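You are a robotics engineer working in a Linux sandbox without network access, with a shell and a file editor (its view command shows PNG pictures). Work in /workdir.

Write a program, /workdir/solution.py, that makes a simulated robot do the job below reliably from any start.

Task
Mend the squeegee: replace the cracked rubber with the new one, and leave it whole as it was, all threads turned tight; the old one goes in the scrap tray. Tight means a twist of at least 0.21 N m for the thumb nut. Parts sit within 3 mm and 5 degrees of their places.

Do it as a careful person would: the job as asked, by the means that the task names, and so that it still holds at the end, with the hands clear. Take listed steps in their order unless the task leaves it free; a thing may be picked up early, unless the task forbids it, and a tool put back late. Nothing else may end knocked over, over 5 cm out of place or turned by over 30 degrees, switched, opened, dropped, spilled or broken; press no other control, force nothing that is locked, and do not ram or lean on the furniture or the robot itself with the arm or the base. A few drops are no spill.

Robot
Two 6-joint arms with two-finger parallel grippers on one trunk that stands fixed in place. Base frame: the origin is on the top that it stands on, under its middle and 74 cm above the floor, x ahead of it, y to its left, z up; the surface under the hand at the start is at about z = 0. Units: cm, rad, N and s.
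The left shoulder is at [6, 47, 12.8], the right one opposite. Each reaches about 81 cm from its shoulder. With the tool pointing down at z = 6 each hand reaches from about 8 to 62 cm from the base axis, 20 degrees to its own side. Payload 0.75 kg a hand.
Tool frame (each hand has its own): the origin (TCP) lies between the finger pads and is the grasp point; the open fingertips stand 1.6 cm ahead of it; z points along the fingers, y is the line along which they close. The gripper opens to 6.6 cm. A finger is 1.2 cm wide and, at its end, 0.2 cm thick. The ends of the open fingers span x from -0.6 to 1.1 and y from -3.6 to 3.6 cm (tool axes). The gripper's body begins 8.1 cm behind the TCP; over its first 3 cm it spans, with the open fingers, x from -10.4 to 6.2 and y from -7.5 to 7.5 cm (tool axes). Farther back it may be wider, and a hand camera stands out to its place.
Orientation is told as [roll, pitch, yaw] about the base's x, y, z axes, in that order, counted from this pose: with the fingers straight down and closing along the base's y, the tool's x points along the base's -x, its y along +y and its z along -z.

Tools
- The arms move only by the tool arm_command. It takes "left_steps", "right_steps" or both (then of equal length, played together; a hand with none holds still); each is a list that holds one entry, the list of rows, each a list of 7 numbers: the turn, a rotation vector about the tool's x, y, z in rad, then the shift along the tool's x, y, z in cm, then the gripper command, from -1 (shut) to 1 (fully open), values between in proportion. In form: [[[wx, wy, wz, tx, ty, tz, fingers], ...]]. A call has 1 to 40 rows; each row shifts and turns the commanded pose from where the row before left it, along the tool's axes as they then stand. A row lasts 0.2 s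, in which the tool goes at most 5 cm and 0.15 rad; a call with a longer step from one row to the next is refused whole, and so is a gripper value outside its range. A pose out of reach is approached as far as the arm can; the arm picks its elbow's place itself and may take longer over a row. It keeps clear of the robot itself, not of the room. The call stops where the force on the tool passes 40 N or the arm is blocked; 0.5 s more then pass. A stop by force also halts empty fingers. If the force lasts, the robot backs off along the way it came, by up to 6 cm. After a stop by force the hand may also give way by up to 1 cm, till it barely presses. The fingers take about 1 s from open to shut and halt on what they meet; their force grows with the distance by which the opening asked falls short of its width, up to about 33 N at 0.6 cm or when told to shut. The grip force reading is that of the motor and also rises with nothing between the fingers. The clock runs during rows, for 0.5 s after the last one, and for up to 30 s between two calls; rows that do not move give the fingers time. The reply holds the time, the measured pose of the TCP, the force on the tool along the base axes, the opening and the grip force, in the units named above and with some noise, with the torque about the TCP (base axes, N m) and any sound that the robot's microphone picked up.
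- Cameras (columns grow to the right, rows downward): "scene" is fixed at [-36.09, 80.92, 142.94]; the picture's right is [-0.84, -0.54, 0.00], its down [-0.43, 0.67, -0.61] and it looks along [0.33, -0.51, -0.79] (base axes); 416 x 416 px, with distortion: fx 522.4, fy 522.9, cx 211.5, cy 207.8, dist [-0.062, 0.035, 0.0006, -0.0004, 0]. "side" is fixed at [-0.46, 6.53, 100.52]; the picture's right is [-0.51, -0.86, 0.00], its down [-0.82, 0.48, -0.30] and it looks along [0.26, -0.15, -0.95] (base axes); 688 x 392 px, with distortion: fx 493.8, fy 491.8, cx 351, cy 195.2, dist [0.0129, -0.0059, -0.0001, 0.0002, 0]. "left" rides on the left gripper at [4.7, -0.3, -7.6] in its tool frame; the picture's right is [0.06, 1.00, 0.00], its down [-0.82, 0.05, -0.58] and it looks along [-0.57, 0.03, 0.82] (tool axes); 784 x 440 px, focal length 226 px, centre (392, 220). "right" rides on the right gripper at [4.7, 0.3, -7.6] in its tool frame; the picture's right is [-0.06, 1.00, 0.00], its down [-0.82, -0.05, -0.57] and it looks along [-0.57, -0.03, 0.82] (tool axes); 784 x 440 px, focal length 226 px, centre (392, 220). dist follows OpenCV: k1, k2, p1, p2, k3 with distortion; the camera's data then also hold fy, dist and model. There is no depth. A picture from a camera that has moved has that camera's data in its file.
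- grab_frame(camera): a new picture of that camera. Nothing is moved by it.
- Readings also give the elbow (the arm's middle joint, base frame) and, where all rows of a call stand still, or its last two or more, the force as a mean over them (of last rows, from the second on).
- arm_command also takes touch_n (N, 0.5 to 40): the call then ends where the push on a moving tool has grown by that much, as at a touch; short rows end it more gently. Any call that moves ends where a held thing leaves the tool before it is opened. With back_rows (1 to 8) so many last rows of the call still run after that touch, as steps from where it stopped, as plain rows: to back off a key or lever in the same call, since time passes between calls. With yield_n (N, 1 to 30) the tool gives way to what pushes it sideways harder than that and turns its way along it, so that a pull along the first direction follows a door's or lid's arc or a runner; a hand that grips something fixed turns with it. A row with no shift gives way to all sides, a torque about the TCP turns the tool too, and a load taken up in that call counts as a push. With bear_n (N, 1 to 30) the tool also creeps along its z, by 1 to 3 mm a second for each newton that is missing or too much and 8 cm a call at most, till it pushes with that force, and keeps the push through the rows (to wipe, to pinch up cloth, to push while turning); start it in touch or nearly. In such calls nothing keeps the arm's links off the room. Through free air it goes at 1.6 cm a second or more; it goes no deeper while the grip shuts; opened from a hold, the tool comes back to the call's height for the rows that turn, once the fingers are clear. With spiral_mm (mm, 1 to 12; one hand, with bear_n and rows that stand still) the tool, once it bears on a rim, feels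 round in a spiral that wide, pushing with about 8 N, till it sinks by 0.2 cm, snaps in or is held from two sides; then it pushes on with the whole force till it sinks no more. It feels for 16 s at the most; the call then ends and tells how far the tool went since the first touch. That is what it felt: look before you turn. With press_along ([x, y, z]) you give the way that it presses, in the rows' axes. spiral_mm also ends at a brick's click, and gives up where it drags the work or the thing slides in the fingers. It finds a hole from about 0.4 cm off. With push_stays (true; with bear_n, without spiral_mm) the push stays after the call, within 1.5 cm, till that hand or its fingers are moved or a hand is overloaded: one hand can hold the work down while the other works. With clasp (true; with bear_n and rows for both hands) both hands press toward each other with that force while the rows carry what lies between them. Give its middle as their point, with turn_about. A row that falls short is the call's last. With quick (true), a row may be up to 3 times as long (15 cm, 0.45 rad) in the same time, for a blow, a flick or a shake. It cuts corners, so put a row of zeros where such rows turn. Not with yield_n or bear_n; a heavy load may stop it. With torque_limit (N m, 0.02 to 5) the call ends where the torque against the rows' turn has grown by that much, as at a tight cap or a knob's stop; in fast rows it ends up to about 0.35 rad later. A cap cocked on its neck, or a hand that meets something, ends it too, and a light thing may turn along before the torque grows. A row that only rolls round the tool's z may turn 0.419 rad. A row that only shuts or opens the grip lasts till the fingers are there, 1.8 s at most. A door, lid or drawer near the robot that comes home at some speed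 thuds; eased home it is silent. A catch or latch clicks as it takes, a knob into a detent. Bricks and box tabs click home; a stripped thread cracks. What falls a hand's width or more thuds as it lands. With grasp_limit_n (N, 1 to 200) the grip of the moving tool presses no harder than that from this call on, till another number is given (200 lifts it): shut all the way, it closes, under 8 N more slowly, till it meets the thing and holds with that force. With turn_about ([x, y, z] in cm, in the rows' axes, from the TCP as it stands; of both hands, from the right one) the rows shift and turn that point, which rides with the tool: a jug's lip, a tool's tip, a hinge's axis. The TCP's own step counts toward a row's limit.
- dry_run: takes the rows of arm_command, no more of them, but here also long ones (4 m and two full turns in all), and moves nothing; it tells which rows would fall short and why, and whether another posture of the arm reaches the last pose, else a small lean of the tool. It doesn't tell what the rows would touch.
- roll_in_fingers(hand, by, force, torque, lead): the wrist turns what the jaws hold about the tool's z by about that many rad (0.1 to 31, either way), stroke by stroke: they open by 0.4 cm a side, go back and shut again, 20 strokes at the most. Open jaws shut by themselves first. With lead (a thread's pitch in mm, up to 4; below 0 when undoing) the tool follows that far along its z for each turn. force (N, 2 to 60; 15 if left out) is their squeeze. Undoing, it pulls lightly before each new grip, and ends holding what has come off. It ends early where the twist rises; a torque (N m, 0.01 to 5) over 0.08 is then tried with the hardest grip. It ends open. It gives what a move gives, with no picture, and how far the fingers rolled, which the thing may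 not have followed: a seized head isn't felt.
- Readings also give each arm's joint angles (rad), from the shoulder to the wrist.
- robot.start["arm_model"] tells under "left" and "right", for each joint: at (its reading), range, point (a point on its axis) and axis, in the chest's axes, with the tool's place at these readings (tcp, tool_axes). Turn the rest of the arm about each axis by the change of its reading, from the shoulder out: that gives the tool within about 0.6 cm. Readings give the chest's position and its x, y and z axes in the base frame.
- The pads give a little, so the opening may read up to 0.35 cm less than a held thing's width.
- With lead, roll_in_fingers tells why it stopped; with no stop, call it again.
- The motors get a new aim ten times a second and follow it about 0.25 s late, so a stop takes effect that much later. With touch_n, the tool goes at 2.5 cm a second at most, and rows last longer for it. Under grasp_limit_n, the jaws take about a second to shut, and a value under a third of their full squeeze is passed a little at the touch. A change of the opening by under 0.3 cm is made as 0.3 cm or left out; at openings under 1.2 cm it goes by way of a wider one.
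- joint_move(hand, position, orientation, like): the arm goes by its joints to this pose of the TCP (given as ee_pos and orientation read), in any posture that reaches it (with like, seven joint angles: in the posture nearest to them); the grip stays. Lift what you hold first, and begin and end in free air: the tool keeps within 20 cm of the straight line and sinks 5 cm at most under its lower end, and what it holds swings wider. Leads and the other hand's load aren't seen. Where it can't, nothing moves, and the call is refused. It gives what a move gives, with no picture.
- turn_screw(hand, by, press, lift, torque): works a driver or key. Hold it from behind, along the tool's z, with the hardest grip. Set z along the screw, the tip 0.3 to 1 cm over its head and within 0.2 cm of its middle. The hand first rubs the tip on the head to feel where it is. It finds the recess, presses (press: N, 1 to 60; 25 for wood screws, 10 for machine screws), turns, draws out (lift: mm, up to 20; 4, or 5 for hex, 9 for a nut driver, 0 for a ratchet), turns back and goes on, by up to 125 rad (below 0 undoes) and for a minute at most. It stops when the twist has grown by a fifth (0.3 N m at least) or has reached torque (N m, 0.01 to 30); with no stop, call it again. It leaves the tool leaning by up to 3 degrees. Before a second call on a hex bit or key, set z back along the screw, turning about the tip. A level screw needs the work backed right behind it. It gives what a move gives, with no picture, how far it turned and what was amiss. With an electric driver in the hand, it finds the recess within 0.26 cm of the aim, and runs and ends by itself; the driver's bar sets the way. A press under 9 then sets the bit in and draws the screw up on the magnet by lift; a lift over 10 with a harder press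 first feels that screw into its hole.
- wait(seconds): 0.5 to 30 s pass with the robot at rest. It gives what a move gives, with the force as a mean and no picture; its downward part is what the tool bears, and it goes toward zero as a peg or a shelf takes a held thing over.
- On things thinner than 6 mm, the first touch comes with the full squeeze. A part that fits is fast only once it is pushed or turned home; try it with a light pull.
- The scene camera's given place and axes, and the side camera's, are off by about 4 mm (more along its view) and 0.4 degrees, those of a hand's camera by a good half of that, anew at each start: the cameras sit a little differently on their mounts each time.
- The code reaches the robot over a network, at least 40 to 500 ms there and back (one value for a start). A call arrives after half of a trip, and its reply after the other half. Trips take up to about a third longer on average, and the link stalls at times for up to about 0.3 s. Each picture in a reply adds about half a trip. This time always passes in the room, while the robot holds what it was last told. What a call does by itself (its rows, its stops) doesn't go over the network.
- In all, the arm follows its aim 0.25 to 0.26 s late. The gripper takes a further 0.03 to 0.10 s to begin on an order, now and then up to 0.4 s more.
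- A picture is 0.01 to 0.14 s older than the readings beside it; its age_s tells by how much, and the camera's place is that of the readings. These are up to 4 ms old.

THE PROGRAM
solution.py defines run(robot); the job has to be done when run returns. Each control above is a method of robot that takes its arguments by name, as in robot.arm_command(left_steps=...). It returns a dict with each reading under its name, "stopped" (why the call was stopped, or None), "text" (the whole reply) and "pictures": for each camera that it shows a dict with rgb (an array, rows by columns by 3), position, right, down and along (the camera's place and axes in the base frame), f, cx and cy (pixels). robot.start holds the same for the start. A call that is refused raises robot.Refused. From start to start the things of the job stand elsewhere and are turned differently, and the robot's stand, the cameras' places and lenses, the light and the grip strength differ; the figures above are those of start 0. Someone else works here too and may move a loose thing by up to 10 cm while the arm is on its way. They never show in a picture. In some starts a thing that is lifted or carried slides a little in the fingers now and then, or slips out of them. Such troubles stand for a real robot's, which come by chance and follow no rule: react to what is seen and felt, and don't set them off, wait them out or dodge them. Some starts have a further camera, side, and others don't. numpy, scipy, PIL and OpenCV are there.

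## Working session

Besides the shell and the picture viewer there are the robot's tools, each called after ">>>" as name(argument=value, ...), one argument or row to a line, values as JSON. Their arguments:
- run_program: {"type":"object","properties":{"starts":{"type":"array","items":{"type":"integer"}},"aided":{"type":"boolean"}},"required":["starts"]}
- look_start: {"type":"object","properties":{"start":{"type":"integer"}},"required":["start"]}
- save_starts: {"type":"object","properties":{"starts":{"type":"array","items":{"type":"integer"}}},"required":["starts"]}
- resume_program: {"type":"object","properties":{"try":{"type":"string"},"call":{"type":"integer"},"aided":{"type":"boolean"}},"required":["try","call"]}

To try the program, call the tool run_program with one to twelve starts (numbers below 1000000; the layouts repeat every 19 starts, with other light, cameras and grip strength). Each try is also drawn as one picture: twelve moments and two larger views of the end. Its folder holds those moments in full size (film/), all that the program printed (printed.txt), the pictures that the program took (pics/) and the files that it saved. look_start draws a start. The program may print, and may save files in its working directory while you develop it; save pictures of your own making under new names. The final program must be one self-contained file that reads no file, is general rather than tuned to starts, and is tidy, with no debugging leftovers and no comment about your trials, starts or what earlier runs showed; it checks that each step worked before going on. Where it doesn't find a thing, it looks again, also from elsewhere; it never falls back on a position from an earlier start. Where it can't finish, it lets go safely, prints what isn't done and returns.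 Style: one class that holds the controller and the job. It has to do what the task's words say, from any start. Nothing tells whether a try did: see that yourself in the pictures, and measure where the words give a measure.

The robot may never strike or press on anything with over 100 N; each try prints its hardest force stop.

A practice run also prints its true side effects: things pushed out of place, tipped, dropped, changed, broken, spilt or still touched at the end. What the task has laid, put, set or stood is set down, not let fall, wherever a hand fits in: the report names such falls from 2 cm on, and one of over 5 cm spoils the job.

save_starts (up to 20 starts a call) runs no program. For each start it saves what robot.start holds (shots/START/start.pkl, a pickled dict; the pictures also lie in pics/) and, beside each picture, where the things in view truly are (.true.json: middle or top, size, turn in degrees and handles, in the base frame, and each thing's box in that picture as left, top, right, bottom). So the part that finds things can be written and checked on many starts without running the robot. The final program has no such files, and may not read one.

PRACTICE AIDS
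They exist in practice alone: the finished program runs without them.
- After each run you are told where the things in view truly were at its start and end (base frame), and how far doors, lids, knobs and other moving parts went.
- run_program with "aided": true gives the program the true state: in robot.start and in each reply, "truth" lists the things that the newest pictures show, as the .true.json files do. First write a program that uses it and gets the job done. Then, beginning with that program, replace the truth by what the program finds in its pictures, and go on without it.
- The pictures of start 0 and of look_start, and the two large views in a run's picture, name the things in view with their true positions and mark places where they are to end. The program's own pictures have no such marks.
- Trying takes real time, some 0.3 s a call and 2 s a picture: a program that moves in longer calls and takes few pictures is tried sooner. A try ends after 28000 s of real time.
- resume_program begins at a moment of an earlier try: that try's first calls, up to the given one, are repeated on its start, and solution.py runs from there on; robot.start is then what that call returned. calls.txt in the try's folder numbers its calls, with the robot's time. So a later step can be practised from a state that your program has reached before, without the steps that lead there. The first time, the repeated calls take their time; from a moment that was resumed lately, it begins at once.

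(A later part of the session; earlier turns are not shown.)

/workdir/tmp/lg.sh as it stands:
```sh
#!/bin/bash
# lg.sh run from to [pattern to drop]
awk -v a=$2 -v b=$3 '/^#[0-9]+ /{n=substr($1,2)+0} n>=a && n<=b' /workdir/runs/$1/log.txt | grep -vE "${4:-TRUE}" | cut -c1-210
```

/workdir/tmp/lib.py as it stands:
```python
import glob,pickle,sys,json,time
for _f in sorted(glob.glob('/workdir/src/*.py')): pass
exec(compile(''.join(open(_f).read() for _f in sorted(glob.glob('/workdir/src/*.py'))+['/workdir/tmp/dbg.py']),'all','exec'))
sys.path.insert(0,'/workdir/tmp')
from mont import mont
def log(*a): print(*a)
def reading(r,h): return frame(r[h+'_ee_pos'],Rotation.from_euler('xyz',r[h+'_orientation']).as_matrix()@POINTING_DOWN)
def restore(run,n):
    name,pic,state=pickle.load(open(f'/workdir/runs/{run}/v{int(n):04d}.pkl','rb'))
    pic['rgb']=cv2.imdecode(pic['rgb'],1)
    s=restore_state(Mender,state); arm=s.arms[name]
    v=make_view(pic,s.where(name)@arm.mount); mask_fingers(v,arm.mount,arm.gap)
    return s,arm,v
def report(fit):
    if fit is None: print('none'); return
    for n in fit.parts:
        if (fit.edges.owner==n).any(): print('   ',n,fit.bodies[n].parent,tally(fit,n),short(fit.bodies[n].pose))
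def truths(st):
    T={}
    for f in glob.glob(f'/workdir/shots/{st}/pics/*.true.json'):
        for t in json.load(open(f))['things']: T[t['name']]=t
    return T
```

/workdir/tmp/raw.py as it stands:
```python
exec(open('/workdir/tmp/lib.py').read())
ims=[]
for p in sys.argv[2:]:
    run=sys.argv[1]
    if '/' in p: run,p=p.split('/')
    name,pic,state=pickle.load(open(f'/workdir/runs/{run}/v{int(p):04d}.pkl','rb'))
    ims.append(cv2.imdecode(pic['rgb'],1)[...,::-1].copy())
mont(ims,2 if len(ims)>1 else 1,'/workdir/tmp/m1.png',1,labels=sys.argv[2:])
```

```bash
cd /workdir; tmp/lg.sh 031_start120 282 341 "TRUE (thumb|crack|new|squee|scrap)|     to " | cut -c1-170
```

```text
#282 t=447.0 r 3  pos [16.97, -5.06, 8.59] q6 2.416 F [-0.2, 1.0, -1.0] Tz -0.02 gap 3.61 0.0   
#283 t=449.8 r 11  pos [29.03, 2.35, 12.61] q6 2.203 F [0.1, -0.3, 0.0] Tz 0.02 gap 3.61 0.0   
== sight right strip @283
#284 grab right
      TRUE clamp strip [29.3, 1.2, 0.4] -63.0 0 [0.0, 0.8]
   fit strip  {'strip': '114/120+41/48'} tool [ 0.07  0.01  0.01 -0.    0.   -0.  ]
   fit strip guess0 {'strip': '114/120+41/48'} tool [ 0.02 -0.02  0.01  0.    0.   -0.  ]
       strip None [29.88, 1.1, -0.0, 0.0, -0.0, -62.75]
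   -> True
#285 t=451.8 r 6  pos [29.74, 0.82, 8.02] q6 2.178 F [-2.9, -5.1, -3.5] Tz 0.02 gap 3.61 0.1   
#286 t=453.6 r 6  pos [29.87, 1.01, 5.02] q6 2.18 F [5.2, 9.1, 0.7] Tz 0.01 gap 3.61 0.0   
#287 grab right
      TRUE clamp strip [30.7, 7.3, 0.4] -63.0 0 [0.0, 0.8]
   fit strip  {'strip': '0/101+0/48'} tool [ 0.  0.  0. -0.  0.  0.]
!! TROUBLE in approach the clamp strip doesn't show where it should be
== recover @287
#288 t=455.7 r 7  pos [29.75, 1.06, 8.18] q6 2.175 F [-4.3, -7.8, -4.2] Tz -0.01 gap 3.61 0.0   
== deliver strip @288
== plan strip .. @288
   -> right 2.05 cost 0.3 0.0 True
== approach right strip 2.046414463056035 .. @288
#289 t=456.9 r 3  pos [29.78, 1.1, 8.25] q6 2.175 F [-4.0, -7.6, -2.9] Tz 0.03 gap 3.61 0.1   
#290 t=463.1 r 27  pos [30.4, -0.41, 12.59] q6 -0.984 F [2.0, 5.4, 0.3] Tz -0.01 gap 3.61 0.0   
== sight right strip @290
#291 grab right
      TRUE clamp strip [30.7, 7.3, 0.4] -63.0 0 [0.0, 0.8]
   fit strip  {'strip': '0/119+0/48'} tool [ 0.  0.  0.  0.  0. -0.]
   fit strip guess0 {'strip': '96/96+56/56'} tool [-0.01  0.01  0.03 -0.    0.    0.  ]
       strip None [31.2, 7.34, 0.0, -0.0, 0.0, -63.04]
   -> True
!! TROUBLE in approach the clamp strip has been moved
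== recover @291
== deliver strip @291
== plan strip .. @291
   -> left 5.18 cost 1.1 0.0 True
== approach left strip 5.182883372631451 .. @291
#292 t=465.0 l 3  pos [29.89, 47.36, 23.89] q6 -0.054 F [-1.8, 0.6, -2.2] Tz -0.02 gap 3.61 0.0   
#293 t=471.6 r 30  pos [29.39, -48.03, 23.9] q6 -0.068 F [1.2, -0.8, 0.6] Tz 0.05 gap 3.61 0.0   
#294 t=475.0 l 14  pos [30.44, 8.59, 13.23] q6 -0.133 F [2.4, -4.0, 3.1] Tz 0.04 gap 3.61 0.1   
== sight left strip @294
#295 grab left
      TRUE clamp strip [30.7, 7.3, 0.4] -63.0 0 [0.0, 0.8]
   fit strip  {'strip': '117/120+48/56'} tool [-0.02  0.1  -0.05 -0.   -0.   -0.  ]
   fit strip guess0 {'strip': '117/120+48/56'} tool [ 0.03 -0.03 -0.05  0.    0.   -0.  ]
       strip None [31.14, 7.34, -0.0, -0.0, -0.0, -63.04]
   -> True
#296 t=477.0 l 6  pos [31.01, 7.3, 8.54] q6 -0.126 F [-1.0, 2.3, 0.6] Tz 0.03 gap 3.61 0.1   
#297 t=478.9 l 7  pos [30.75, 7.4, 5.33] q6 -0.138 F [-1.1, 2.1, 0.6] Tz 0.02 gap 3.61 0.1   
#298 grab left
      TRUE clamp strip [30.7, 7.3, 0.4] -63.0 0 [0.0, 0.8]
   fit strip  {'strip': '101/106+40/48'} tool [ 0.05 -0.01 -0.02 -0.    0.    0.  ]
       strip None [31.16, 7.33, -0.0, -0.0, -0.0, -63.02]
#299 t=481.1 l 7  pos [30.91, 7.39, 1.78] q6 -0.134 F [-4.2, 6.5, 0.1] Tz -0.03 gap 3.61 0.0   
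#300 grab left
      TRUE clamp strip [30.7, 7.3, 0.4] -63.0 0 [0.0, 0.8]
   fit strip  {'strip': '89/102+36/48'} tool [ 0.03 -0.03 -0.01 -0.   -0.    0.  ]
       strip None [31.19, 7.32, -0.0, -0.0, -0.0, -63.01]
#301 t=482.8 l 3  pos [30.92, 7.36, 1.78] q6 -0.134 F [-0.4, -0.7, 2.0] Tz 0.03 gap 2.39 33.4   
#302 t=485.8 l 12  pos [30.97, 7.29, 6.19] q6 -0.129 F [0.9, -1.4, -3.4] Tz -0.04 gap 2.39 32.9   
#303 grab left
      TRUE clamp strip [30.8, 7.3, 4.8] -63.0 1 [4.3, 5.4]
   fit left  {'strip': '37/84+34/48'} tool [ 0.  0.  0. -0. -0.  0.]
       strip left [-0.03, -0.0, 1.79, 179.97, 0.35, 179.9]
== slip_on left strip @303
== peek left strip handle .. @303
#304 grab left
      TRUE clamp strip [30.8, 7.3, 4.8] -63.0 1 [4.3, 5.4]
#305 t=488.1 l 6  pos [30.98, 7.19, 8.47] q6 -0.126 F [3.1, -4.6, -0.7] Tz -0.02 gap 2.39 33.0   
#306 t=490.6 l 10  pos [12.51, -2.46, 8.51] q6 0.293 F [-0.6, 1.3, 0.2] Tz -0.01 gap 0.0 25.3 STOP stopped in row 8 (left hand): the held thing left the tool; the command
!! TROUBLE in peek the left arm was stopped (stopped in row 8 (left hand): the held thing left the tool; the commanded pose is now the measured one)
== recover @306
== lose strip @306
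#307 t=492.0 l 3  pos [12.51, -2.46, 8.52] q6 0.293 F [-0.3, 1.4, -0.3] Tz -0.04 gap 1.1 0.1   
== find strip @307
#308 t=496.2 l 18  pos [29.92, 47.38, 23.55] q6 -0.059 F [2.5, -1.1, -0.3] Tz 0.0 gap 1.1 0.0   
#309 t=500.2 r 17  pos [12.36, -3.14, 12.65] q6 0.962 F [1.3, 9.4, 2.1] Tz -0.06 gap 3.61 0.0   
== sight right strip @309
#310 grab right
      TRUE clamp strip [18.1, 0.5, 2.1] -64.0 47 [0.9, 3.3]
   fit strip  {'strip': '0/120+14/56'} tool [ 0.01 -0.    0.    0.    0.   -0.  ]
   -> False
#311 grab scene
#312 grab side
#313 t=504.9 r 17  pos [29.74, -48.12, 23.65] q6 -0.065 F [2.8, 0.6, 0.2] Tz -0.02 gap 3.61 0.1   
#314 t=509.0 l 17  pos [18.09, 1.01, 11.62] q6 1.749 F [3.0, -11.5, 1.1] Tz -0.05 gap 1.1 0.0   
== sight left strip @314
#315 grab left
      TRUE clamp strip [18.1, 0.5, 2.1] -64.0 47 [0.9, 3.3]
   fit strip  {'strip': '116/120+19/56'} tool [-0.02 -0.03 -0.11  0.   -0.   -0.  ]
   fit strip guess0 {'strip': '116/120+19/56'} tool [-0.02 -0.07 -0.11  0.   -0.   -0.  ]
   fit strip guess0 {'strip': '113/120+26/56'} tool [-0.02  0.    0.01 -0.   -0.    0.  ]
   fit strip guess0 {'strip': '113/120+26/56'} tool [-0.03 -0.   -0.    0.   -0.    0.  ]
   fit strip guess0 {'strip': '113/120+26/56'} tool [-0.05  0.   -0.02  0.   -0.    0.  ]
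       strip None [18.32, 0.38, 1.63, -14.7, 0.77, -63.62]
   -> True
== take_off strip @315
== plan strip .. @315
   -> left 5.17 cost 6.2 0.0 True
== approach left strip 5.172870572591581 .. @315
#316 t=510.9 l 3  pos [18.06, 1.03, 11.62] q6 1.749 F [2.2, -8.7, 1.3] Tz -0.04 gap 3.61 0.1   
#317 t=514.7 l 16  pos [17.45, 2.23, 12.53] q6 0.175 F [0.1, -2.7, -0.1] Tz 0.05 gap 3.61 0.1   
== sight left strip @317
#318 grab left
      TRUE clamp strip [18.1, 0.5, 2.1] -64.0 47 [0.9, 3.3]
   fit strip  {'strip': '67/120+15/56'} tool [ 0.03 -0.04  0.02  0.    0.    0.  ]
   -> False
!! TROUBLE in approach the clamp strip isn't where it was
== recover @318
== find strip @318
#319 t=518.8 l 16  pos [16.56, 0.02, 12.79] q6 1.772 F [-1.1, 5.0, -3.5] Tz 0.01 gap 3.61 0.1   
== sight left strip @319
#320 grab left
      TRUE clamp strip [18.1, 0.5, 2.1] -64.0 47 [0.9, 3.3]
   fit strip  {'strip': '103/115+37/56'} tool [ 0.29  0.05  0.11 -0.    0.01 -0.  ]
   fit strip guess0 {'strip': '112/113+22/56'} tool [-0.01  0.05  0.06 -0.    0.   -0.  ]
   fit strip guess0 {'strip': '109/114+35/56'} tool [-0.03  0.01  0.02 -0.   -0.    0.  ]
   fit strip guess0 {'strip': '109/114+35/56'} tool [-0.02  0.   -0.01  0.   -0.    0.  ]
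   fit strip guess0 {'strip': '109/114+35/56'} tool [-0.   -0.01 -0.03  0.   -0.    0.  ]
       strip None [17.86, 0.21, 1.75, -14.63, 0.75, -63.65]
   -> True
== take_off strip @320
== plan strip .. @320
   -> right 2.03 cost 6.6 0.0 True
== approach right strip 2.030735820190688 .. @320
#321 t=520.3 r 3  pos [29.66, -48.09, 23.66] q6 -0.065 F [1.3, 0.6, 0.8] Tz -0.01 gap 3.61 0.0   
#322 t=524.3 l 17  pos [30.01, 47.61, 23.44] q6 -0.063 F [3.4, 0.0, -1.9] Tz 0.03 gap 3.61 0.1   
#323 t=530.9 r 30  pos [19.28, -0.94, 13.1] q6 -0.752 F [-0.1, -4.9, -1.1] Tz -0.02 gap 3.61 0.1   
== sight right strip @323
#324 grab right
      TRUE clamp strip [18.1, 0.5, 2.1] -64.0 47 [0.9, 3.3]
   fit strip  {'strip': '56/116+15/48'} tool [-0.07  0.06 -0.01 -0.   -0.    0.  ]
   -> False
!! TROUBLE in approach the clamp strip isn't where it was
== recover @324
== find strip @324
#325 t=537.8 r 30  pos [29.27, -47.88, 23.48] q6 -0.047 F [-3.2, 0.6, -3.4] Tz -0.02 gap 3.61 0.2   
#326 t=542.0 l 18  pos [16.93, -0.08, 13.06] q6 1.777 F [0.0, 4.5, -1.8] Tz -0.04 gap 3.61 0.0   
== sight left strip @326
#327 grab left
      TRUE clamp strip [18.1, 0.5, 2.1] -64.0 47 [0.9, 3.3]
   fit strip  {'strip': '111/120+32/56'} tool [ 0.05  0.01  0.02 -0.    0.01 -0.  ]
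   fit strip guess0 {'strip': '120/120+23/56'} tool [ 0.07  0.05 -0.06  0.   -0.   -0.  ]
   fit strip guess0 {'strip': '115/120+34/56'} tool [-0.03  0.01  0.02 -0.   -0.    0.  ]
   fit strip guess0 {'strip': '115/120+33/56'} tool [-0.    0.01 -0.    0.   -0.    0.  ]
   fit strip guess0 {'strip': '115/120+33/56'} tool [ 0.03 -0.   -0.02  0.   -0.    0.  ]
       strip None [17.81, 0.23, 1.77, -14.57, 0.74, -63.67]
   -> True
== take_off strip @327
== plan strip .. @327
   -> left 5.17 cost 12.2 0.0 True
== approach left strip 5.171939858103218 .. @327
#328 t=543.5 l 3  pos [16.92, -0.09, 13.08] q6 1.777 F [0.3, 3.9, -0.2] Tz -0.02 gap 3.61 0.0   
#329 t=547.3 l 16  pos [17.15, 1.73, 12.91] q6 0.187 F [-2.2, 5.3, -4.1] Tz 0.02 gap 3.61 0.1   
== sight left strip @329
#330 grab left
      TRUE clamp strip [18.1, 0.5, 2.1] -64.0 47 [0.9, 3.3]
   fit strip  {'strip': '69/120+16/53'} tool [-0.01 -0.07  0.02  0.    0.    0.  ]
   -> False
!! TROUBLE in approach the clamp strip isn't where it was
== recover @330
== find strip @330
#331 t=551.3 l 16  pos [16.43, -0.47, 12.96] q6 1.777 F [0.4, -4.0, 1.3] Tz -0.01 gap 3.61 0.0   
== sight left strip @331
#332 grab left
      TRUE clamp strip [18.1, 0.5, 2.1] -64.0 47 [0.9, 3.3]
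   fit strip  {'strip': '90/112+31/56'} tool [ 0.06  0.02  0.07 -0.    0.01 -0.  ]
   fit strip guess0 {'strip': '105/108+21/56'} tool [-0.05 -0.04  0.04 -0.    0.    0.  ]
   fit strip guess0 {'strip': '105/110+36/56'} tool [-0.04  0.01  0.02 -0.   -0.    0.  ]
   fit strip guess0 {'strip': '105/110+35/56'} tool [ 0.01  0.   -0.01  0.   -0.    0.  ]
   fit strip guess0 {'strip': '105/110+35/56'} tool [ 0.05 -0.   -0.03  0.    0.    0.  ]
       strip None [18.03, 0.3, 1.49, -7.49, 1.68, -63.23]
   -> True
== take_off strip @332
== plan strip .. @332
   -> right 2.04 cost 12.6 0.0 True
== approach right strip 2.0380607959040375 .. @332
#333 t=552.8 r 3  pos [29.34, -47.89, 23.65] q6 -0.047 F [-1.2, 0.2, -2.6] Tz -0.04 gap 3.61 0.0   
#334 t=556.9 l 17  pos [29.59, 47.4, 23.55] q6 -0.054 F [-2.9, 0.4, -5.1] Tz 0.02 gap 3.61 0.1   
#335 t=563.3 r 29  pos [19.43, -0.88, 12.54] q6 -0.761 F [-0.8, -9.5, -2.7] Tz 0.04 gap 3.61 0.0   
== sight right strip @335
#336 grab right
      TRUE clamp strip [18.1, 0.5, 2.1] -64.0 47 [0.9, 3.3]
   fit strip  {'strip': '54/117+19/48'} tool [-0.05  0.05 -0.   -0.   -0.   -0.  ]
       strip None [18.1, 0.24, 1.5, -7.38, 1.15, -63.46]
   -> True
#337 t=565.5 r 7  pos [16.61, 5.57, 8.38] q6 -0.717 F [-3.2, -15.3, -3.7] Tz -0.01 gap 3.61 0.1   
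#338 t=567.2 r 6  pos [16.21, 5.82, 7.0] q6 -0.728 F [1.0, 5.0, 3.4] Tz 0.04 gap 3.61 0.0   
#339 t=568.8 r 5  pos [16.21, 5.59, 6.71] q6 -0.724 F [-3.6, -17.2, -2.5] Tz -0.05 gap 3.61 0.0   
#340 grab right
      TRUE clamp strip [18.1, 0.5, 2.1] -64.0 47 [0.9, 3.3]
   fit strip  {'strip': '28/61+9/28'} tool [-0.01 -0.03 -0.03  0.   -0.   -0.  ]
!! TROUBLE in approach the clamp strip doesn't show where it should be
== recover @340
#341 t=570.8 r 6  pos [16.22, 5.41, 6.78] q6 -0.674 F [0.3, 1.3, -2.9] Tz 0.01 gap 3.61 0.0   
== take_off strip @341
== plan strip .. @341
   -> right 2.03 cost 18.0 0.0 True
== approach right strip 2.0340869375534805 .. @341
```

```bash
cd /workdir; python tmp/raw.py 031_start120 284 287 315 318 320 338
```

```text
Traceback (most recent call last):
  File "/workdir/tmp/raw.py", line 6, in <module>
    name,pic,state=pickle.load(open(f'/workdir/runs/{run}/v{int(p):04d}.pkl','rb'))
                               ~~~~^^^^^^^^^^^^^^^^^^^^^^^^^^^^^^^^^^^^^^^^^^^^^^^
FileNotFoundError: [Errno 2] No such file or directory: '/workdir/runs/031_start120/v0338.pkl'
```

View /workdir/tmp/m1.png

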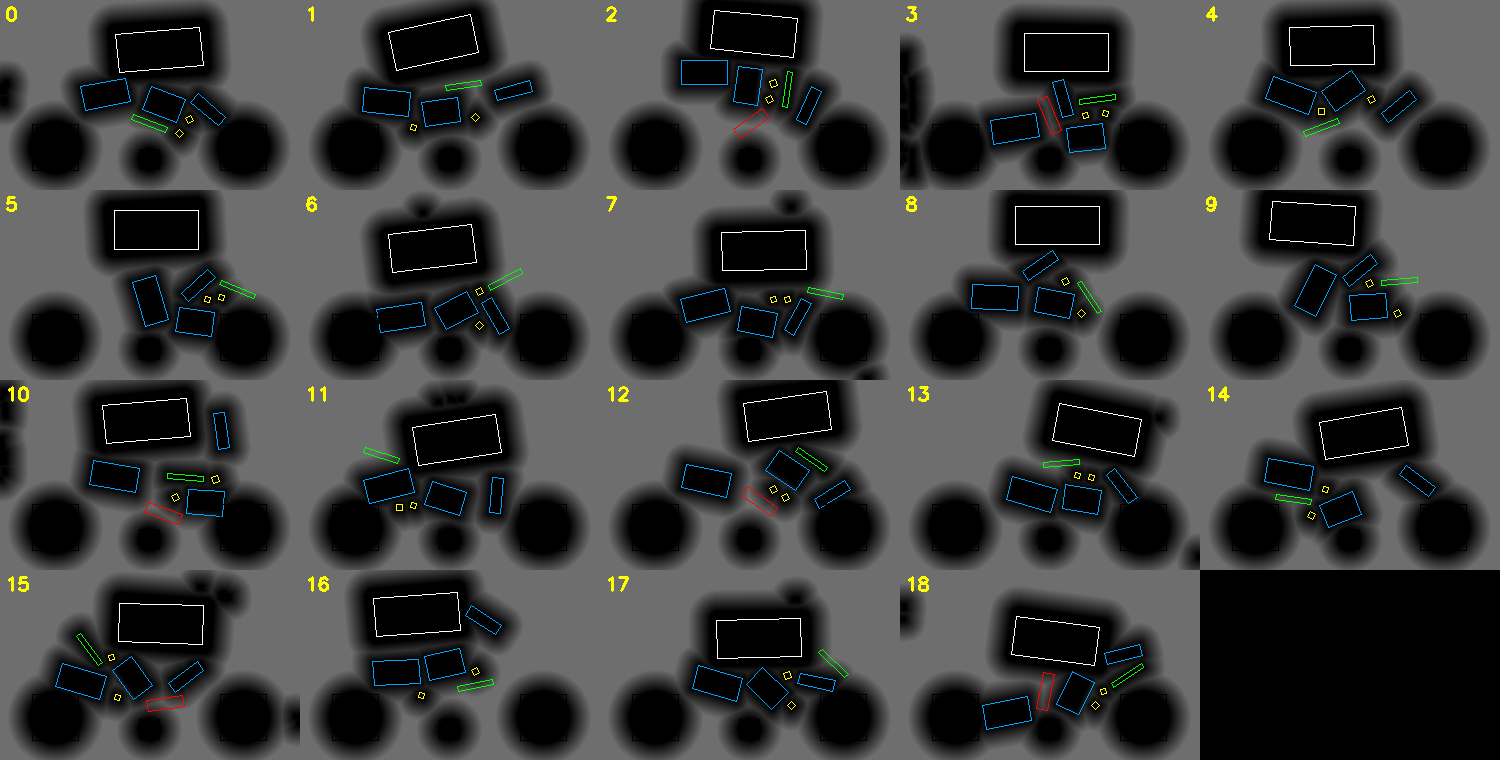

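```bash
cd /workdir; python tmp/raw.py 031_start120 310 315 318 320 336 340
```

```text
(no output)
```

View /workdir/tmp/m1.png

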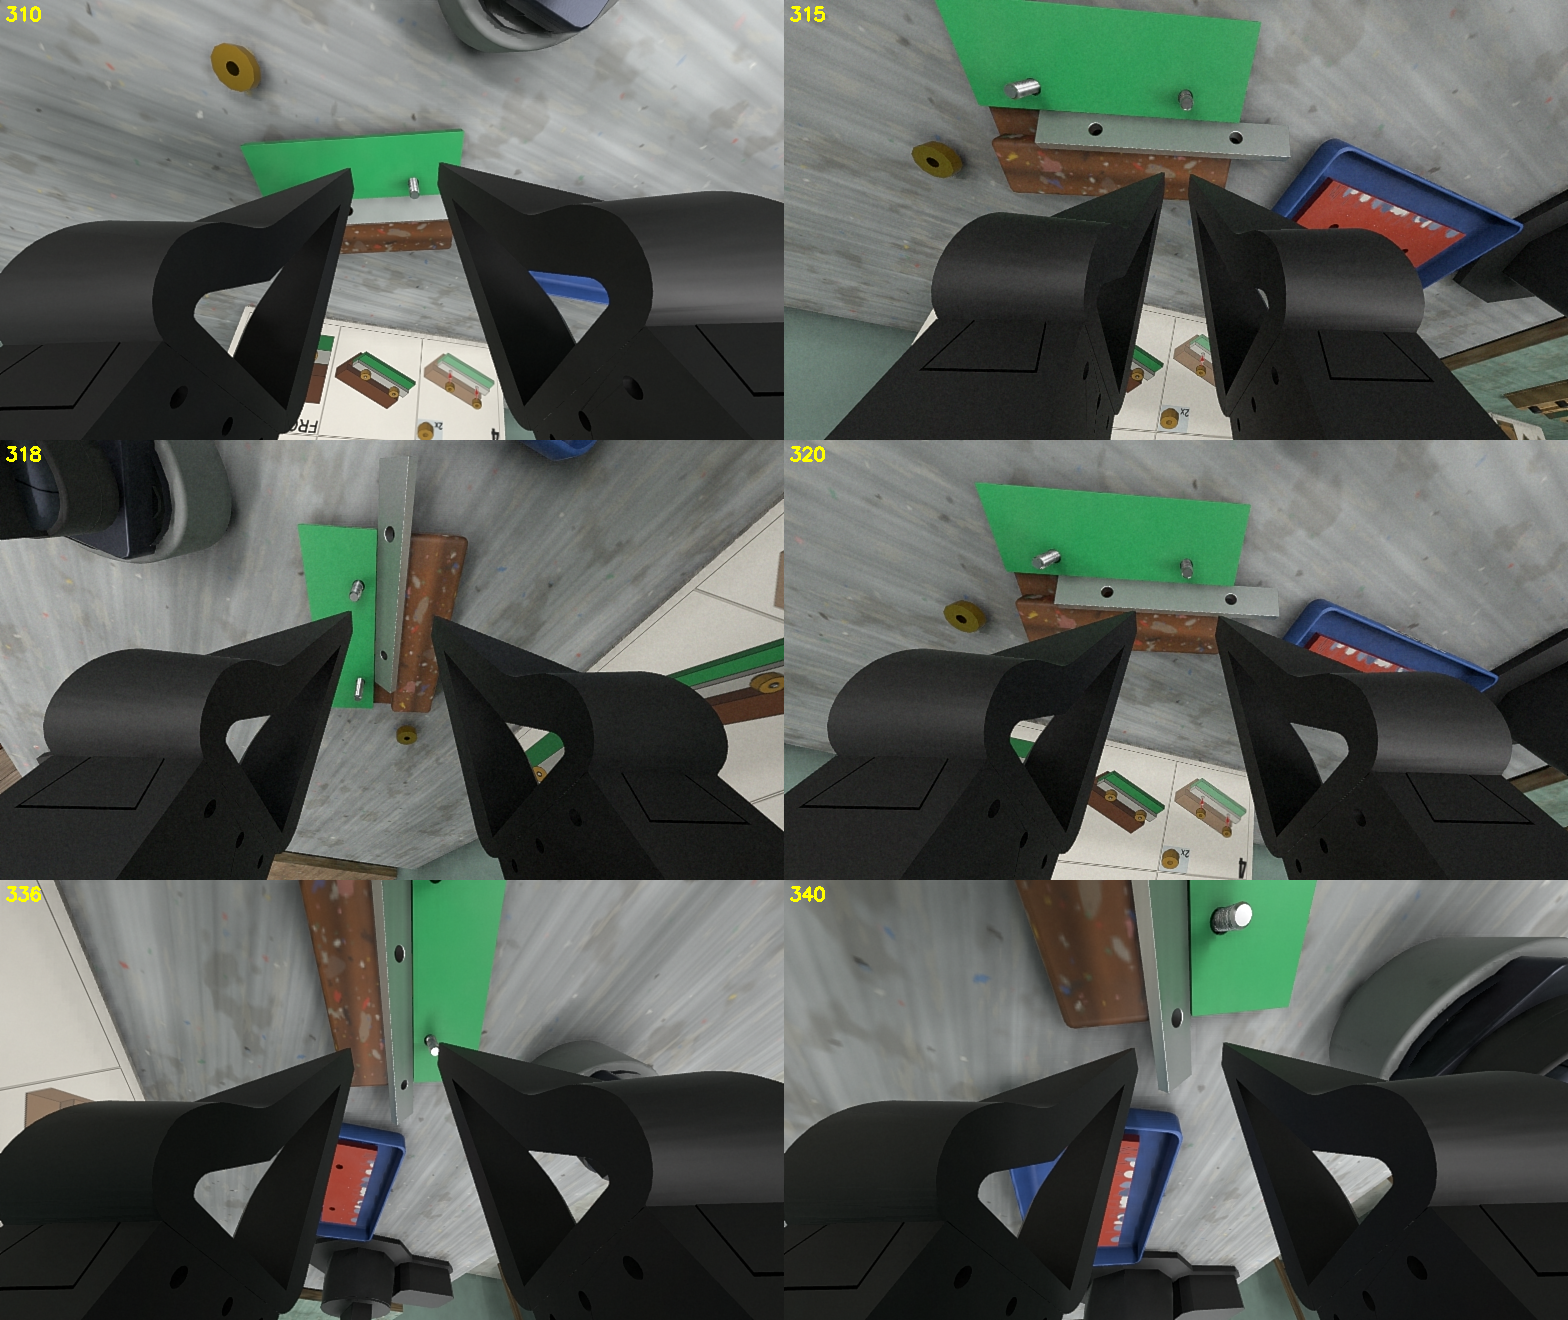

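```bash
cd /workdir; tmp/lg.sh 031_start123 80 112 "TRUE (clamp|crack|new|scrap)|     to |^       (old|strip|nut1)" | cut -c1-170 | awk '!/TRUE thumb/ || !seen[$0]++'
```

```text
#80 grab right
      TRUE squeegee handle [23.0, -9.3, 2.2] -88.0 0 [0.0, 4.3]
      TRUE thumb nut [19.5, -4.4, 4.0] 77.0 0 [3.3, 4.8]
      TRUE thumb nut [19.9, -14.4, 3.3] -88.0 0 [2.6, 4.1]
   fit handle  {'handle': '19/19+41/46', 'old': '19/43+10/13', 'strip': '71/75+7/9', 'nut0': '0/0+70/73', 'nut1': '0/0+73/74'} tool [-0.01  0.01 -0.01 -0.   -0.    0.  ]
       handle None [20.12, -9.39, -0.0, -0.08, -0.0, -86.74]
       nut0 handle [-5.01, -0.0, 3.22, 0.01, -0.03, 0.0]
#81 t=162.0 r 5  pos [19.88, -4.85, 5.23] q6 2.82 F [0.0, 1.9, -1.7] Tz -0.01 gap 3.89 0.0   
#82 t=163.7 r 3  pos [19.91, -4.85, 5.21] q6 2.82 F [-0.3, 0.5, 0.2] Tz 0.05 gap 2.62 32.8   
#83 t=165.2 r 3  pos [19.91, -4.85, 5.21] q6 2.82 F [0.7, 3.5, 16.3] Tz -0.04 gap 2.62 33.3   
#84 t=168.9 r 14  pos [19.86, -4.74, 5.22] q6 -2.836 F [-0.9, 2.7, 11.8] Tz -0.06 gap 2.51 33.0   
== comes_off right nut0 @84
#85 t=171.1 r 6  pos [19.88, -4.9, 5.63] q6 -2.838 F [2.0, 7.3, -1.3] Tz -0.02 gap 2.51 32.5   
#86 grab right
      TRUE squeegee handle [23.0, -9.4, 2.2] -87.0 0 [0.0, 4.3]
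      TRUE thumb nut [19.5, -4.6, 4.5] 33.0 0 [3.8, 5.3]
      TRUE thumb nut [19.9, -14.5, 3.3] -87.0 0 [2.6, 4.1]
   fit handle  {'handle': '39/39+24/24', 'old': '27/52+11/11', 'strip': '29/29+8/8', 'nut0': '0/0+47/49', 'nut1': '0/0+0/0'} tool [-0.02  0.02 -0.02 -0.   -0.    0.  ]
       handle None [19.98, -9.45, -0.0, -0.08, 0.0, -87.2]
       nut0 right [-0.12, -0.0, 2.08, -179.91, -0.25, 180.0] on handle [-4.9, -0.05, 3.72, 0.12, 0.09, -37.93]
#87 t=174.1 r 7  pos [19.88, -4.97, 6.52] q6 -2.836 F [0.5, 6.6, -1.4] Tz 0.05 gap 2.51 32.7   
   -> True
== free_spot right nut0 () @87
#88 grab scene
#89 grab side
   -> [34.0, -12.0, 0.0, 0.0, 0.0, -95.1]
== set_down right nut0 .. @89
#90 t=178.2 r 6  pos [19.91, -4.97, 8.43] q6 -2.838 F [-0.7, -1.0, -1.0] Tz 0.0 gap 0.0 25.8 STOP stopped in row 6 (right hand): the held thing left the tool; the command
!! TROUBLE in set_down the right arm was stopped (stopped in row 6 (right hand): the held thing left the tool; the commanded pose is now the measured one)
== recover @90
== lose nut0 @90
#91 t=179.9 r 3  pos [19.91, -4.97, 8.44] q6 -2.838 F [-0.1, -1.3, -0.9] Tz 0.02 gap 1.1 0.1   
== find nut0 @91
#92 t=188.7 r 39  pos [15.67, -2.25, 8.46] q6 1.981 F [0.0, 2.3, 0.1] Tz -0.03 gap 1.1 0.0   
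== sight right nut0 @92
#93 grab right
      TRUE squeegee handle [23.0, -9.5, 2.2] -87.0 0 [0.0, 4.3]
      TRUE thumb nut [19.5, -4.6, 4.1] 34.0 0 [3.3, 4.8]
      TRUE thumb nut [20.0, -14.6, 3.3] -87.0 0 [2.6, 4.1]
   fit nut0  {'nut0': '0/0+13/42'} tool [ 0.01  0.08 -0.   -0.   -0.    0.  ]
   fit nut0 guess0 {'nut0': '0/0+26/59'} tool [ 0.03  0.03  0.    0.    0.   -0.  ]
   fit nut0 guess0 {'nut0': '0/0+51/51'} tool [-0.83  0.06  0.02  0.    0.    0.01]
   fit nut0 guess1 {'nut0': '0/0+40/51'} tool [-0.29 -0.1   0.02  0.   -0.   -0.  ]
       nut0 None [20.91, -5.33, 2.94, 3.4, -0.28, -126.48]
   -> True
== unscrew nut0 @93
== stroke_range nut0 @93
   -> ['right', np.float64(-2.85), np.float64(2.85)]
== approach right nut0 -1.5976704814326455 @93
#94 t=191.7 r 3  pos [15.72, -2.24, 8.48] q6 1.981 F [-0.6, -1.9, -0.4] Tz -0.01 gap 3.91 0.0   
#95 t=195.9 r 16  pos [22.13, -8.29, 12.77] q6 2.773 F [0.3, 2.7, -0.5] Tz 0.01 gap 3.91 0.0   
== sight right handle @95
#96 grab right
      TRUE squeegee handle [23.0, -9.5, 2.2] -87.0 0 [0.0, 4.3]
   fit handle  {'handle': '37/37+40/40', 'old': '26/54+19/21', 'strip': '83/89+15/16', 'nut0': '0/0+79/80', 'nut1': '0/0+75/78'} tool [ 0.09 -0.08 -0.03 -0.    0.    0.  
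   fit handle guess0 {'handle': '37/37+40/40', 'old': '26/54+19/21', 'strip': '83/89+15/16', 'nut0': '0/0+79/80', 'nut1': '0/0+75/78'} tool [ 0.05 -0.04 -0.03 -0.   -0.  
   fit handle guess0 {'handle': '16/37+13/52', 'old': '38/38+0/2', 'strip': '0/77+1/13', 'nut0': '0/0+10/61', 'nut1': '0/0+10/79'} tool [ 0.06 -0.08 -0.07  0.    0.   -0.
       handle None [20.57, -10.03, -0.0, -0.1, 0.02, -87.51]
       nut0 handle [-5.0, -0.0, 3.27, 0.01, -0.0, 0.0]
   -> True
#97 t=199.2 r 6  pos [19.88, -5.04, 8.58] q6 2.847 F [-1.0, -1.8, -1.5] Tz -0.01 gap 3.91 0.2   
#98 grab right
      TRUE squeegee handle [23.0, -9.5, 2.2] -87.0 0 [0.0, 4.3]
   fit handle  {'handle': '24/24+45/48', 'old': '20/48+12/15', 'strip': '70/80+5/16', 'nut0': '0/0+74/79', 'nut1': '0/0+69/69'} tool [ 0.03 -0.01  0.01  0.   -0.   -0.  ]
       handle None [20.59, -10.05, -0.0, -0.1, 0.02, -87.51]
       nut0 handle [-5.01, -0.01, 3.27, 0.02, -0.02, 0.0]
#99 t=202.2 r 7  pos [19.96, -5.09, 5.32] q6 2.847 F [-1.5, -3.1, -1.4] Tz -0.02 gap 3.91 0.0   
#100 grab right
      TRUE squeegee handle [23.0, -9.5, 2.2] -87.0 0 [0.0, 4.3]
   fit handle  {'handle': '20/20+44/47', 'old': '23/48+10/13', 'strip': '71/75+2/9', 'nut0': '0/0+70/73', 'nut1': '0/0+73/74'} tool [ 0.03  0.03 -0.02  0.    0.    0.  ]
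       handle None [20.59, -10.08, -0.0, -0.09, 0.02, -87.49]
       nut0 handle [-5.01, -0.01, 3.29, 0.02, -0.03, 0.0]
#101 t=204.6 r 3  pos [19.93, -5.06, 5.34] q6 2.847 F [-0.6, -0.8, 0.2] Tz 0.01 gap 2.65 32.8   
#102 t=206.1 r 3  pos [19.93, -5.05, 5.34] q6 2.847 F [1.4, 2.7, 17.4] Tz -0.03 gap 2.65 33.4   
#103 t=210.2 r 14  pos [20.33, -4.96, 4.99] q6 -2.838 F [-1.7, -3.7, -1.9] Tz 0.03 gap 0.0 26.4 STOP stopped in row 14 (right hand): the held thing left the tool; the com
== comes_off right nut0 @103
#104 t=212.3 r 6  pos [20.28, -5.16, 5.51] q6 -2.838 F [0.4, 1.0, 0.3] Tz 0.01 gap 0.0 25.8   
#105 grab right
      TRUE squeegee handle [12.9, -3.3, 2.2] 121.0 0 [0.0, 4.3]
      TRUE thumb nut [18.2, -5.9, 4.1] -113.0 0 [3.3, 4.8]
      TRUE thumb nut [13.1, 2.7, 3.3] 121.0 0 [2.6, 4.1]
   fit handle  {'handle': '0/39+0/26', 'old': '4/29+0/12', 'strip': '2/22+1/8', 'nut0': '0/0+0/0', 'nut1': '0/0+0/0'} tool [ 0.01 -0.01 -0.    0.    0.    0.  ]
#106 t=215.1 r 6  pos [20.36, -4.97, 5.19] q6 -2.838 F [-0.6, -1.7, 2.3] Tz -0.01 gap 0.0 26.0   
   -> False
#107 t=216.3 r 2  pos [20.36, -4.96, 5.2] q6 -2.838 F [-1.4, -3.3, -0.7] Tz 0.04 gap 0.0 25.8   
#108 t=218.2 r 3  pos [20.47, -4.99, 5.27] q6 -2.836 F [0.7, -1.6, -0.9] Tz 0.09 gap 3.91 0.1   
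#109 t=221.8 r 14  pos [20.43, -4.99, 5.25] q6 2.84 F [1.2, -0.5, 5.9] Tz 0.12 gap 3.89 0.1   
#110 grab right
      TRUE squeegee handle [11.3, 0.0, 2.2] 123.0 0 [0.0, 4.3]
      TRUE thumb nut [16.8, -2.4, 4.1] -45.0 1 [3.3, 4.9]
      TRUE thumb nut [11.3, 5.9, 3.3] 123.0 0 [2.6, 4.1]
   fit handle  {'handle': '0/19+0/49', 'old': '1/42+1/17', 'strip': '0/75+0/9', 'nut0': '0/0+4/67', 'nut1': '0/0+0/74'} tool [-0.01 -0.01  0.02 -0.   -0.    0.  ]
!! TROUBLE in unscrew the first thumb nut doesn't show where it should be
== recover @110
#111 t=224.9 r 7  pos [20.38, -5.09, 8.11] q6 2.84 F [0.2, -1.5, -2.2] Tz -0.03 gap 3.91 0.0   
== unscrew nut0 @111
== stroke_range nut0 @111
   -> ['right', np.float64(-2.85), np.float64(2.85)]
== approach right nut0 -1.5993814453123039 @111
#112 t=226.3 r 3  pos [20.38, -5.08, 8.13] q6 2.84 F [-1.1, -1.1, -2.4] Tz -0.05 gap 3.91 0.1   
```

```bash
cd /workdir; grep -E "^#[0-9]+ grab|TRUE squeegee handle" runs/031_start123/log.txt | awk '/grab/{n=$1} /TRUE/{k=$4 $5 $7; if(k!=p)print n,$4,$5,$6,$7,$8; p=k}' | tr '\n' ';' | cut -c1-3000
```

```text
#8 [22.7, -9.4, 2.2] -86.0 0;#32 [22.7, -9.3, 2.2] -87.0 0;#41 [22.8, -9.3, 2.2] -87.0 0;#64 [22.9, -9.3, 2.2] -87.0 0;#80 [23.0, -9.3, 2.2] -88.0 0;#86 [23.0, -9.4, 2.2] -87.0 0;#93 [23.0, -9.5, 2.2] -87.0 0;#105 [12.9, -3.3, 2.2] 121.0 0;#110 [11.3, 0.0, 2.2] 123.0 0;#130 [11.3, -0.1, 2.2] 123.0 0;#153 [11.3, -0.1, 2.2] 122.0 0;#161 [11.4, -0.2, 2.2] 122.0 0;#169 [11.3, -0.3, 2.2] 122.0 0;#206 [11.4, -0.2, 2.2] 122.0 0;#212 [11.3, -0.2, 2.2] 123.0 0;#310 [11.3, -0.1, 2.2] 123.0 0;#312 [11.5, 0.2, 2.2] 122.0 0;#425 [11.5, 0.2, 2.2] 123.0 0;#439 [11.5, 0.1, 2.2] 122.0 0;#476 [11.5, 0.2, 2.2] 121.0 0;#483 [11.5, 0.1, 2.2] 121.0 0;#508 [11.8, 0.5, 2.2] 117.0 0;#540 [11.8, 0.6, 2.2] 117.0 0;#554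 [11.8, 0.5, 2.2] 117.0 0;#570 [11.8, 0.6, 2.2] 117.0 0;#577 [11.8, 0.5, 2.2] 117.0 0;#585 [11.8, 0.6, 2.2] 117.0 0;#600 [11.8, 0.6, 2.2] 116.0 0;#615 [11.6, 0.7, 2.2] 115.0 0;#631 [11.9, 1.1, 2.2] 111.0 0;#653 [11.4, 1.2, 2.2] 107.0 0;
```

```bash
cd /workdir; tmp/lg.sh 031_start123 113 134 "TRUE (clamp|crack|new|scrap)|     to |^       (old|strip|nut1|handle)|fit " | cut -c1-170 | awk '!/TRUE/ || !seen[$0]++'
```

```text
#113 t=228.4 r 6  pos [22.23, -8.41, 12.91] q6 2.773 F [2.8, 5.9, 1.2] Tz 0.04 gap 3.91 0.0   
== sight right handle @113
#114 grab right
      TRUE squeegee handle [11.3, 0.0, 2.2] 123.0 0 [0.0, 4.3]
      TRUE thumb nut [16.8, -2.4, 4.1] -45.0 0 [3.3, 4.8]
      TRUE thumb nut [11.3, 5.9, 3.3] 123.0 0 [2.6, 4.1]
       nut0 handle [-5.0, -0.0, 3.37, -0.0, 0.01, -0.0]
   -> True
#115 t=231.9 r 7  pos [17.28, -2.88, 8.54] q6 2.861 F [0.4, -0.2, -1.4] Tz -0.05 gap 3.91 0.1   
#116 t=233.8 r 5  pos [17.28, -2.84, 9.01] q6 2.925 F [1.3, 3.7, -1.0] Tz 0.0 gap 3.91 0.1   
#117 grab right
       nut0 handle [-5.0, -0.0, 3.32, 0.01, 0.01, -0.0]
#118 t=236.9 r 7  pos [17.12, -2.8, 5.43] q6 2.922 F [-0.1, -0.2, -0.3] Tz 0.0 gap 3.91 0.1   
#119 grab right
       nut0 handle [-5.0, 0.0, 3.35, 0.01, -0.0, 0.0]
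#120 t=239.4 r 3  pos [17.16, -2.8, 5.44] q6 2.922 F [0.6, 4.0, 1.0] Tz -0.02 gap 2.69 33.1   
#121 t=241.0 r 3  pos [17.16, -2.72, 5.44] q6 2.922 F [1.2, 2.2, 15.5] Tz -0.02 gap 2.69 33.9   
#122 t=244.9 r 15  pos [17.17, -2.71, 5.42] q6 -2.834 F [0.8, 2.6, 12.8] Tz -0.08 gap 2.69 33.0   
== comes_off right nut0 @122
#123 t=247.0 r 6  pos [17.21, -2.83, 5.94] q6 -2.836 F [0.8, 2.2, -2.8] Tz 0.04 gap 2.69 33.1   
#124 grab right
      TRUE thumb nut [16.8, -2.5, 4.6] -73.0 0 [3.8, 5.4]
       nut0 right [-0.11, -0.0, 2.22, 180.0, 0.56, -180.0] on handle [-5.09, 0.04, 3.84, 0.27, -0.5, 116.0]
#125 t=249.9 r 7  pos [17.24, -2.97, 6.87] q6 -2.834 F [1.6, 1.0, -2.1] Tz 0.04 gap 2.69 33.0   
   -> True
== free_spot right nut0 () @125
#126 grab scene
#127 grab side
   -> [20.0, -13.0, 0.0, 0.0, 0.0, -151.59]
== set_down right nut0 .. @127
#128 t=253.9 r 6  pos [17.17, -2.95, 8.44] q6 -2.838 F [-0.9, -0.5, -2.0] Tz -0.01 gap 2.69 33.1   
#129 t=256.8 r 10  pos [19.87, -12.83, 8.78] q6 -2.445 F [1.5, 2.6, -0.6] Tz 0.04 gap 2.69 33.2   
#130 grab right
      TRUE squeegee handle [11.3, -0.1, 2.2] 123.0 0 [0.0, 4.3]
      TRUE thumb nut [19.4, -12.5, 7.5] -103.0 1 [6.7, 8.3]
       nut0 right [-0.06, 0.01, 2.19, -179.67, -0.32, 180.0]
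#131 t=259.9 r 8  pos [19.57, -12.89, 3.32] q6 -2.461 F [-0.1, -1.9, -1.8] Tz -0.03 gap 2.69 32.8   
#132 t=262.2 r 7  pos [19.6, -12.82, 2.07] q6 -2.461 F [1.6, 3.7, -0.5] Tz 0.01 gap 2.69 33.2   
#133 t=263.5 r 2  pos [19.6, -12.81, 2.08] q6 -2.461 F [-1.0, -1.4, -3.2] Tz 0.03 gap 2.69 32.9   
#134 t=265.1 r 3  pos [19.6, -12.78, 2.11] q6 -2.461 F [-0.5, -1.1, -2.3] Tz 0.05 gap 3.89 0.0   
```

```bash
cd /workdir; tmp/lg.sh 031_start129 268 285 "TRUE (clamp|crack|thumb|scrap)|     to |^       (old|strip|nut1|handle)" | cut -c1-170 | awk '!/TRUE/ || !seen[$0]++'; grep "TRUE new" runs/031_start129/log.txt | awk '{k=$7" "$8; if(k!=p) printf "%s; ",k; p=k}'
```

```text
#268 grab left
      TRUE squeegee handle [26.9, 7.5, 2.2] -143.0 0 [0.0, 4.3]
      TRUE new rubber [13.7, -8.7, 4.7] 97.0 1 [4.2, 5.3]
#269 t=439.1 l 6  pos [12.8, -10.09, 8.9] q6 0.033 F [0.9, -9.3, 0.8] Tz 0.03 gap 5.2 32.8   
#270 t=446.2 l 32  pos [17.87, 10.86, 9.35] q6 1.922 F [-0.5, 2.3, -4.5] Tz 0.03 gap 5.2 32.5   
#271 grab left
      TRUE new rubber [18.4, 12.0, 7.7] -143.0 1 [7.1, 8.3]
   fit left  {'new': '87/87+55/57'} tool [ 0.  0.  0. -0.  0. -0.]
       new left [-0.02, -0.0, 1.92, -179.85, -0.34, 0.05]
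== sight left handle @271
#272 grab left
   fit handle  {'handle': '28/29+75/101', 'new': '87/87+55/57'} tool [ 0.01 -0.05 -0.04  0.    0.    0.  ]
   fit handle guess0 {'handle': '28/29+76/101', 'new': '87/87+55/57'} tool [ 0.04 -0.06 -0.04  0.01 -0.    0.  ]
   fit handle guess0 {'handle': '29/31+48/84', 'new': '87/87+55/57'} tool [ 0.02  0.13  0.03 -0.    0.    0.  ]
       new left [-0.02, -0.0, 1.92, -179.85, -0.34, 0.05] on handle [4.08, -5.42, 7.28, 1.21, -0.6, 0.31]
   -> True
#273 t=449.0 l 6  pos [23.73, 10.19, 9.29] q6 1.78 F [-0.5, -0.5, -1.2] Tz -0.03 gap 0.0 25.8 STOP stopped in row 6 (left hand): the held thing left the tool; the command
!! TROUBLE in slip_on the left arm was stopped (stopped in row 6 (left hand): the held thing left the tool; the commanded pose is now the measured one)
== recover @273
== lose new @273
#274 t=450.4 l 3  pos [23.72, 10.18, 9.29] q6 1.78 F [0.4, -1.2, 0.3] Tz 0.0 gap 1.1 0.1   
== find new @274
#275 t=454.3 l 16  pos [22.89, 11.4, 13.02] q6 0.229 F [0.0, -2.9, 2.0] Tz 0.0 gap 1.1 0.0   
== sight left new @275
#276 grab left
      TRUE new rubber [21.6, 14.9, 0.5] -146.0 180 [0.0, 0.9]
   fit new  {'new': '0/93+48/82'} tool [ 0.02  0.   -0.03 -0.   -0.    0.  ]
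   fit new guess0 {'new': '119/120+36/76'} tool [-0.   -0.   -0.01  0.    0.    0.  ]
   fit new guess0 {'new': '119/120+76/76'} tool [-0.01 -0.   -0.01  0.    0.    0.  ]
       new None [19.9, 13.99, -0.0, -0.0, -0.01, 32.64]
   -> True
== take_off new @276
== plan new .. @276
   -> left 0.57 cost 0.2 0.0 True
== approach left new 0.5697189940077441 .. @276
#277 t=456.5 l 3  pos [22.9, 11.39, 13.04] q6 0.229 F [-1.6, 2.0, -2.0] Tz -0.01 gap 6.56 0.0   
#278 t=460.3 l 16  pos [19.83, 12.88, 13.2] q6 1.817 F [0.4, -2.1, -0.3] Tz 0.01 gap 6.56 0.1   
== sight left new @278
#279 grab left
   fit new  {'new': '120/120+76/76'} tool [ 0.02 -0.04  0.02  0.   -0.    0.  ]
   fit new guess0 {'new': '120/120+76/76'} tool [-0.   -0.01  0.02 -0.   -0.    0.  ]
   fit new guess0 {'new': '120/120+36/76'} tool [-0.   -0.01  0.03  0.   -0.    0.  ]
       new None [19.91, 14.05, 0.0, -0.0, -0.01, 32.57]
   -> True
#280 t=462.6 l 6  pos [21.25, 13.79, 8.77] q6 1.772 F [-0.7, -2.3, 0.0] Tz -0.06 gap 6.56 0.1   
#281 t=464.6 l 7  pos [21.17, 13.74, 5.48] q6 1.773 F [1.1, -2.0, -1.0] Tz 0.03 gap 6.56 0.0   
#282 grab left
   fit new  {'new': '105/105+58/58'} tool [-0.01 -0.02 -0.    0.   -0.   -0.  ]
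       new None [19.89, 14.06, 0.0, -0.0, -0.0, 32.56]
#283 t=466.9 l 7  pos [21.02, 13.83, 1.92] q6 1.777 F [0.1, 1.5, -1.9] Tz 0.03 gap 6.56 0.0   
#284 grab left
   fit new  {'new': '100/100+56/58'} tool [-0.01 -0.02  0.    0.    0.   -0.  ]
       new None [19.89, 14.05, 0.0, 0.0, -0.01, 32.55]
#285 t=468.7 l 3  pos [21.0, 13.86, 1.93] q6 1.777 F [2.9, -3.0, 0.1] Tz 0.03 gap 5.2 32.9   
127.0 0; 127.0 1; 97.0 1; 97.0 0; 97.0 1; -143.0 1; -146.0 180; -147.0 179; -146.0 179; 37.0 178; 36.0 179; 36.0 180; 35.0 180; 34.0 180; 32.0 180; 31.0 180; 30.0 180; 29.0 180; 28.0 180; 27.0 180; 
```

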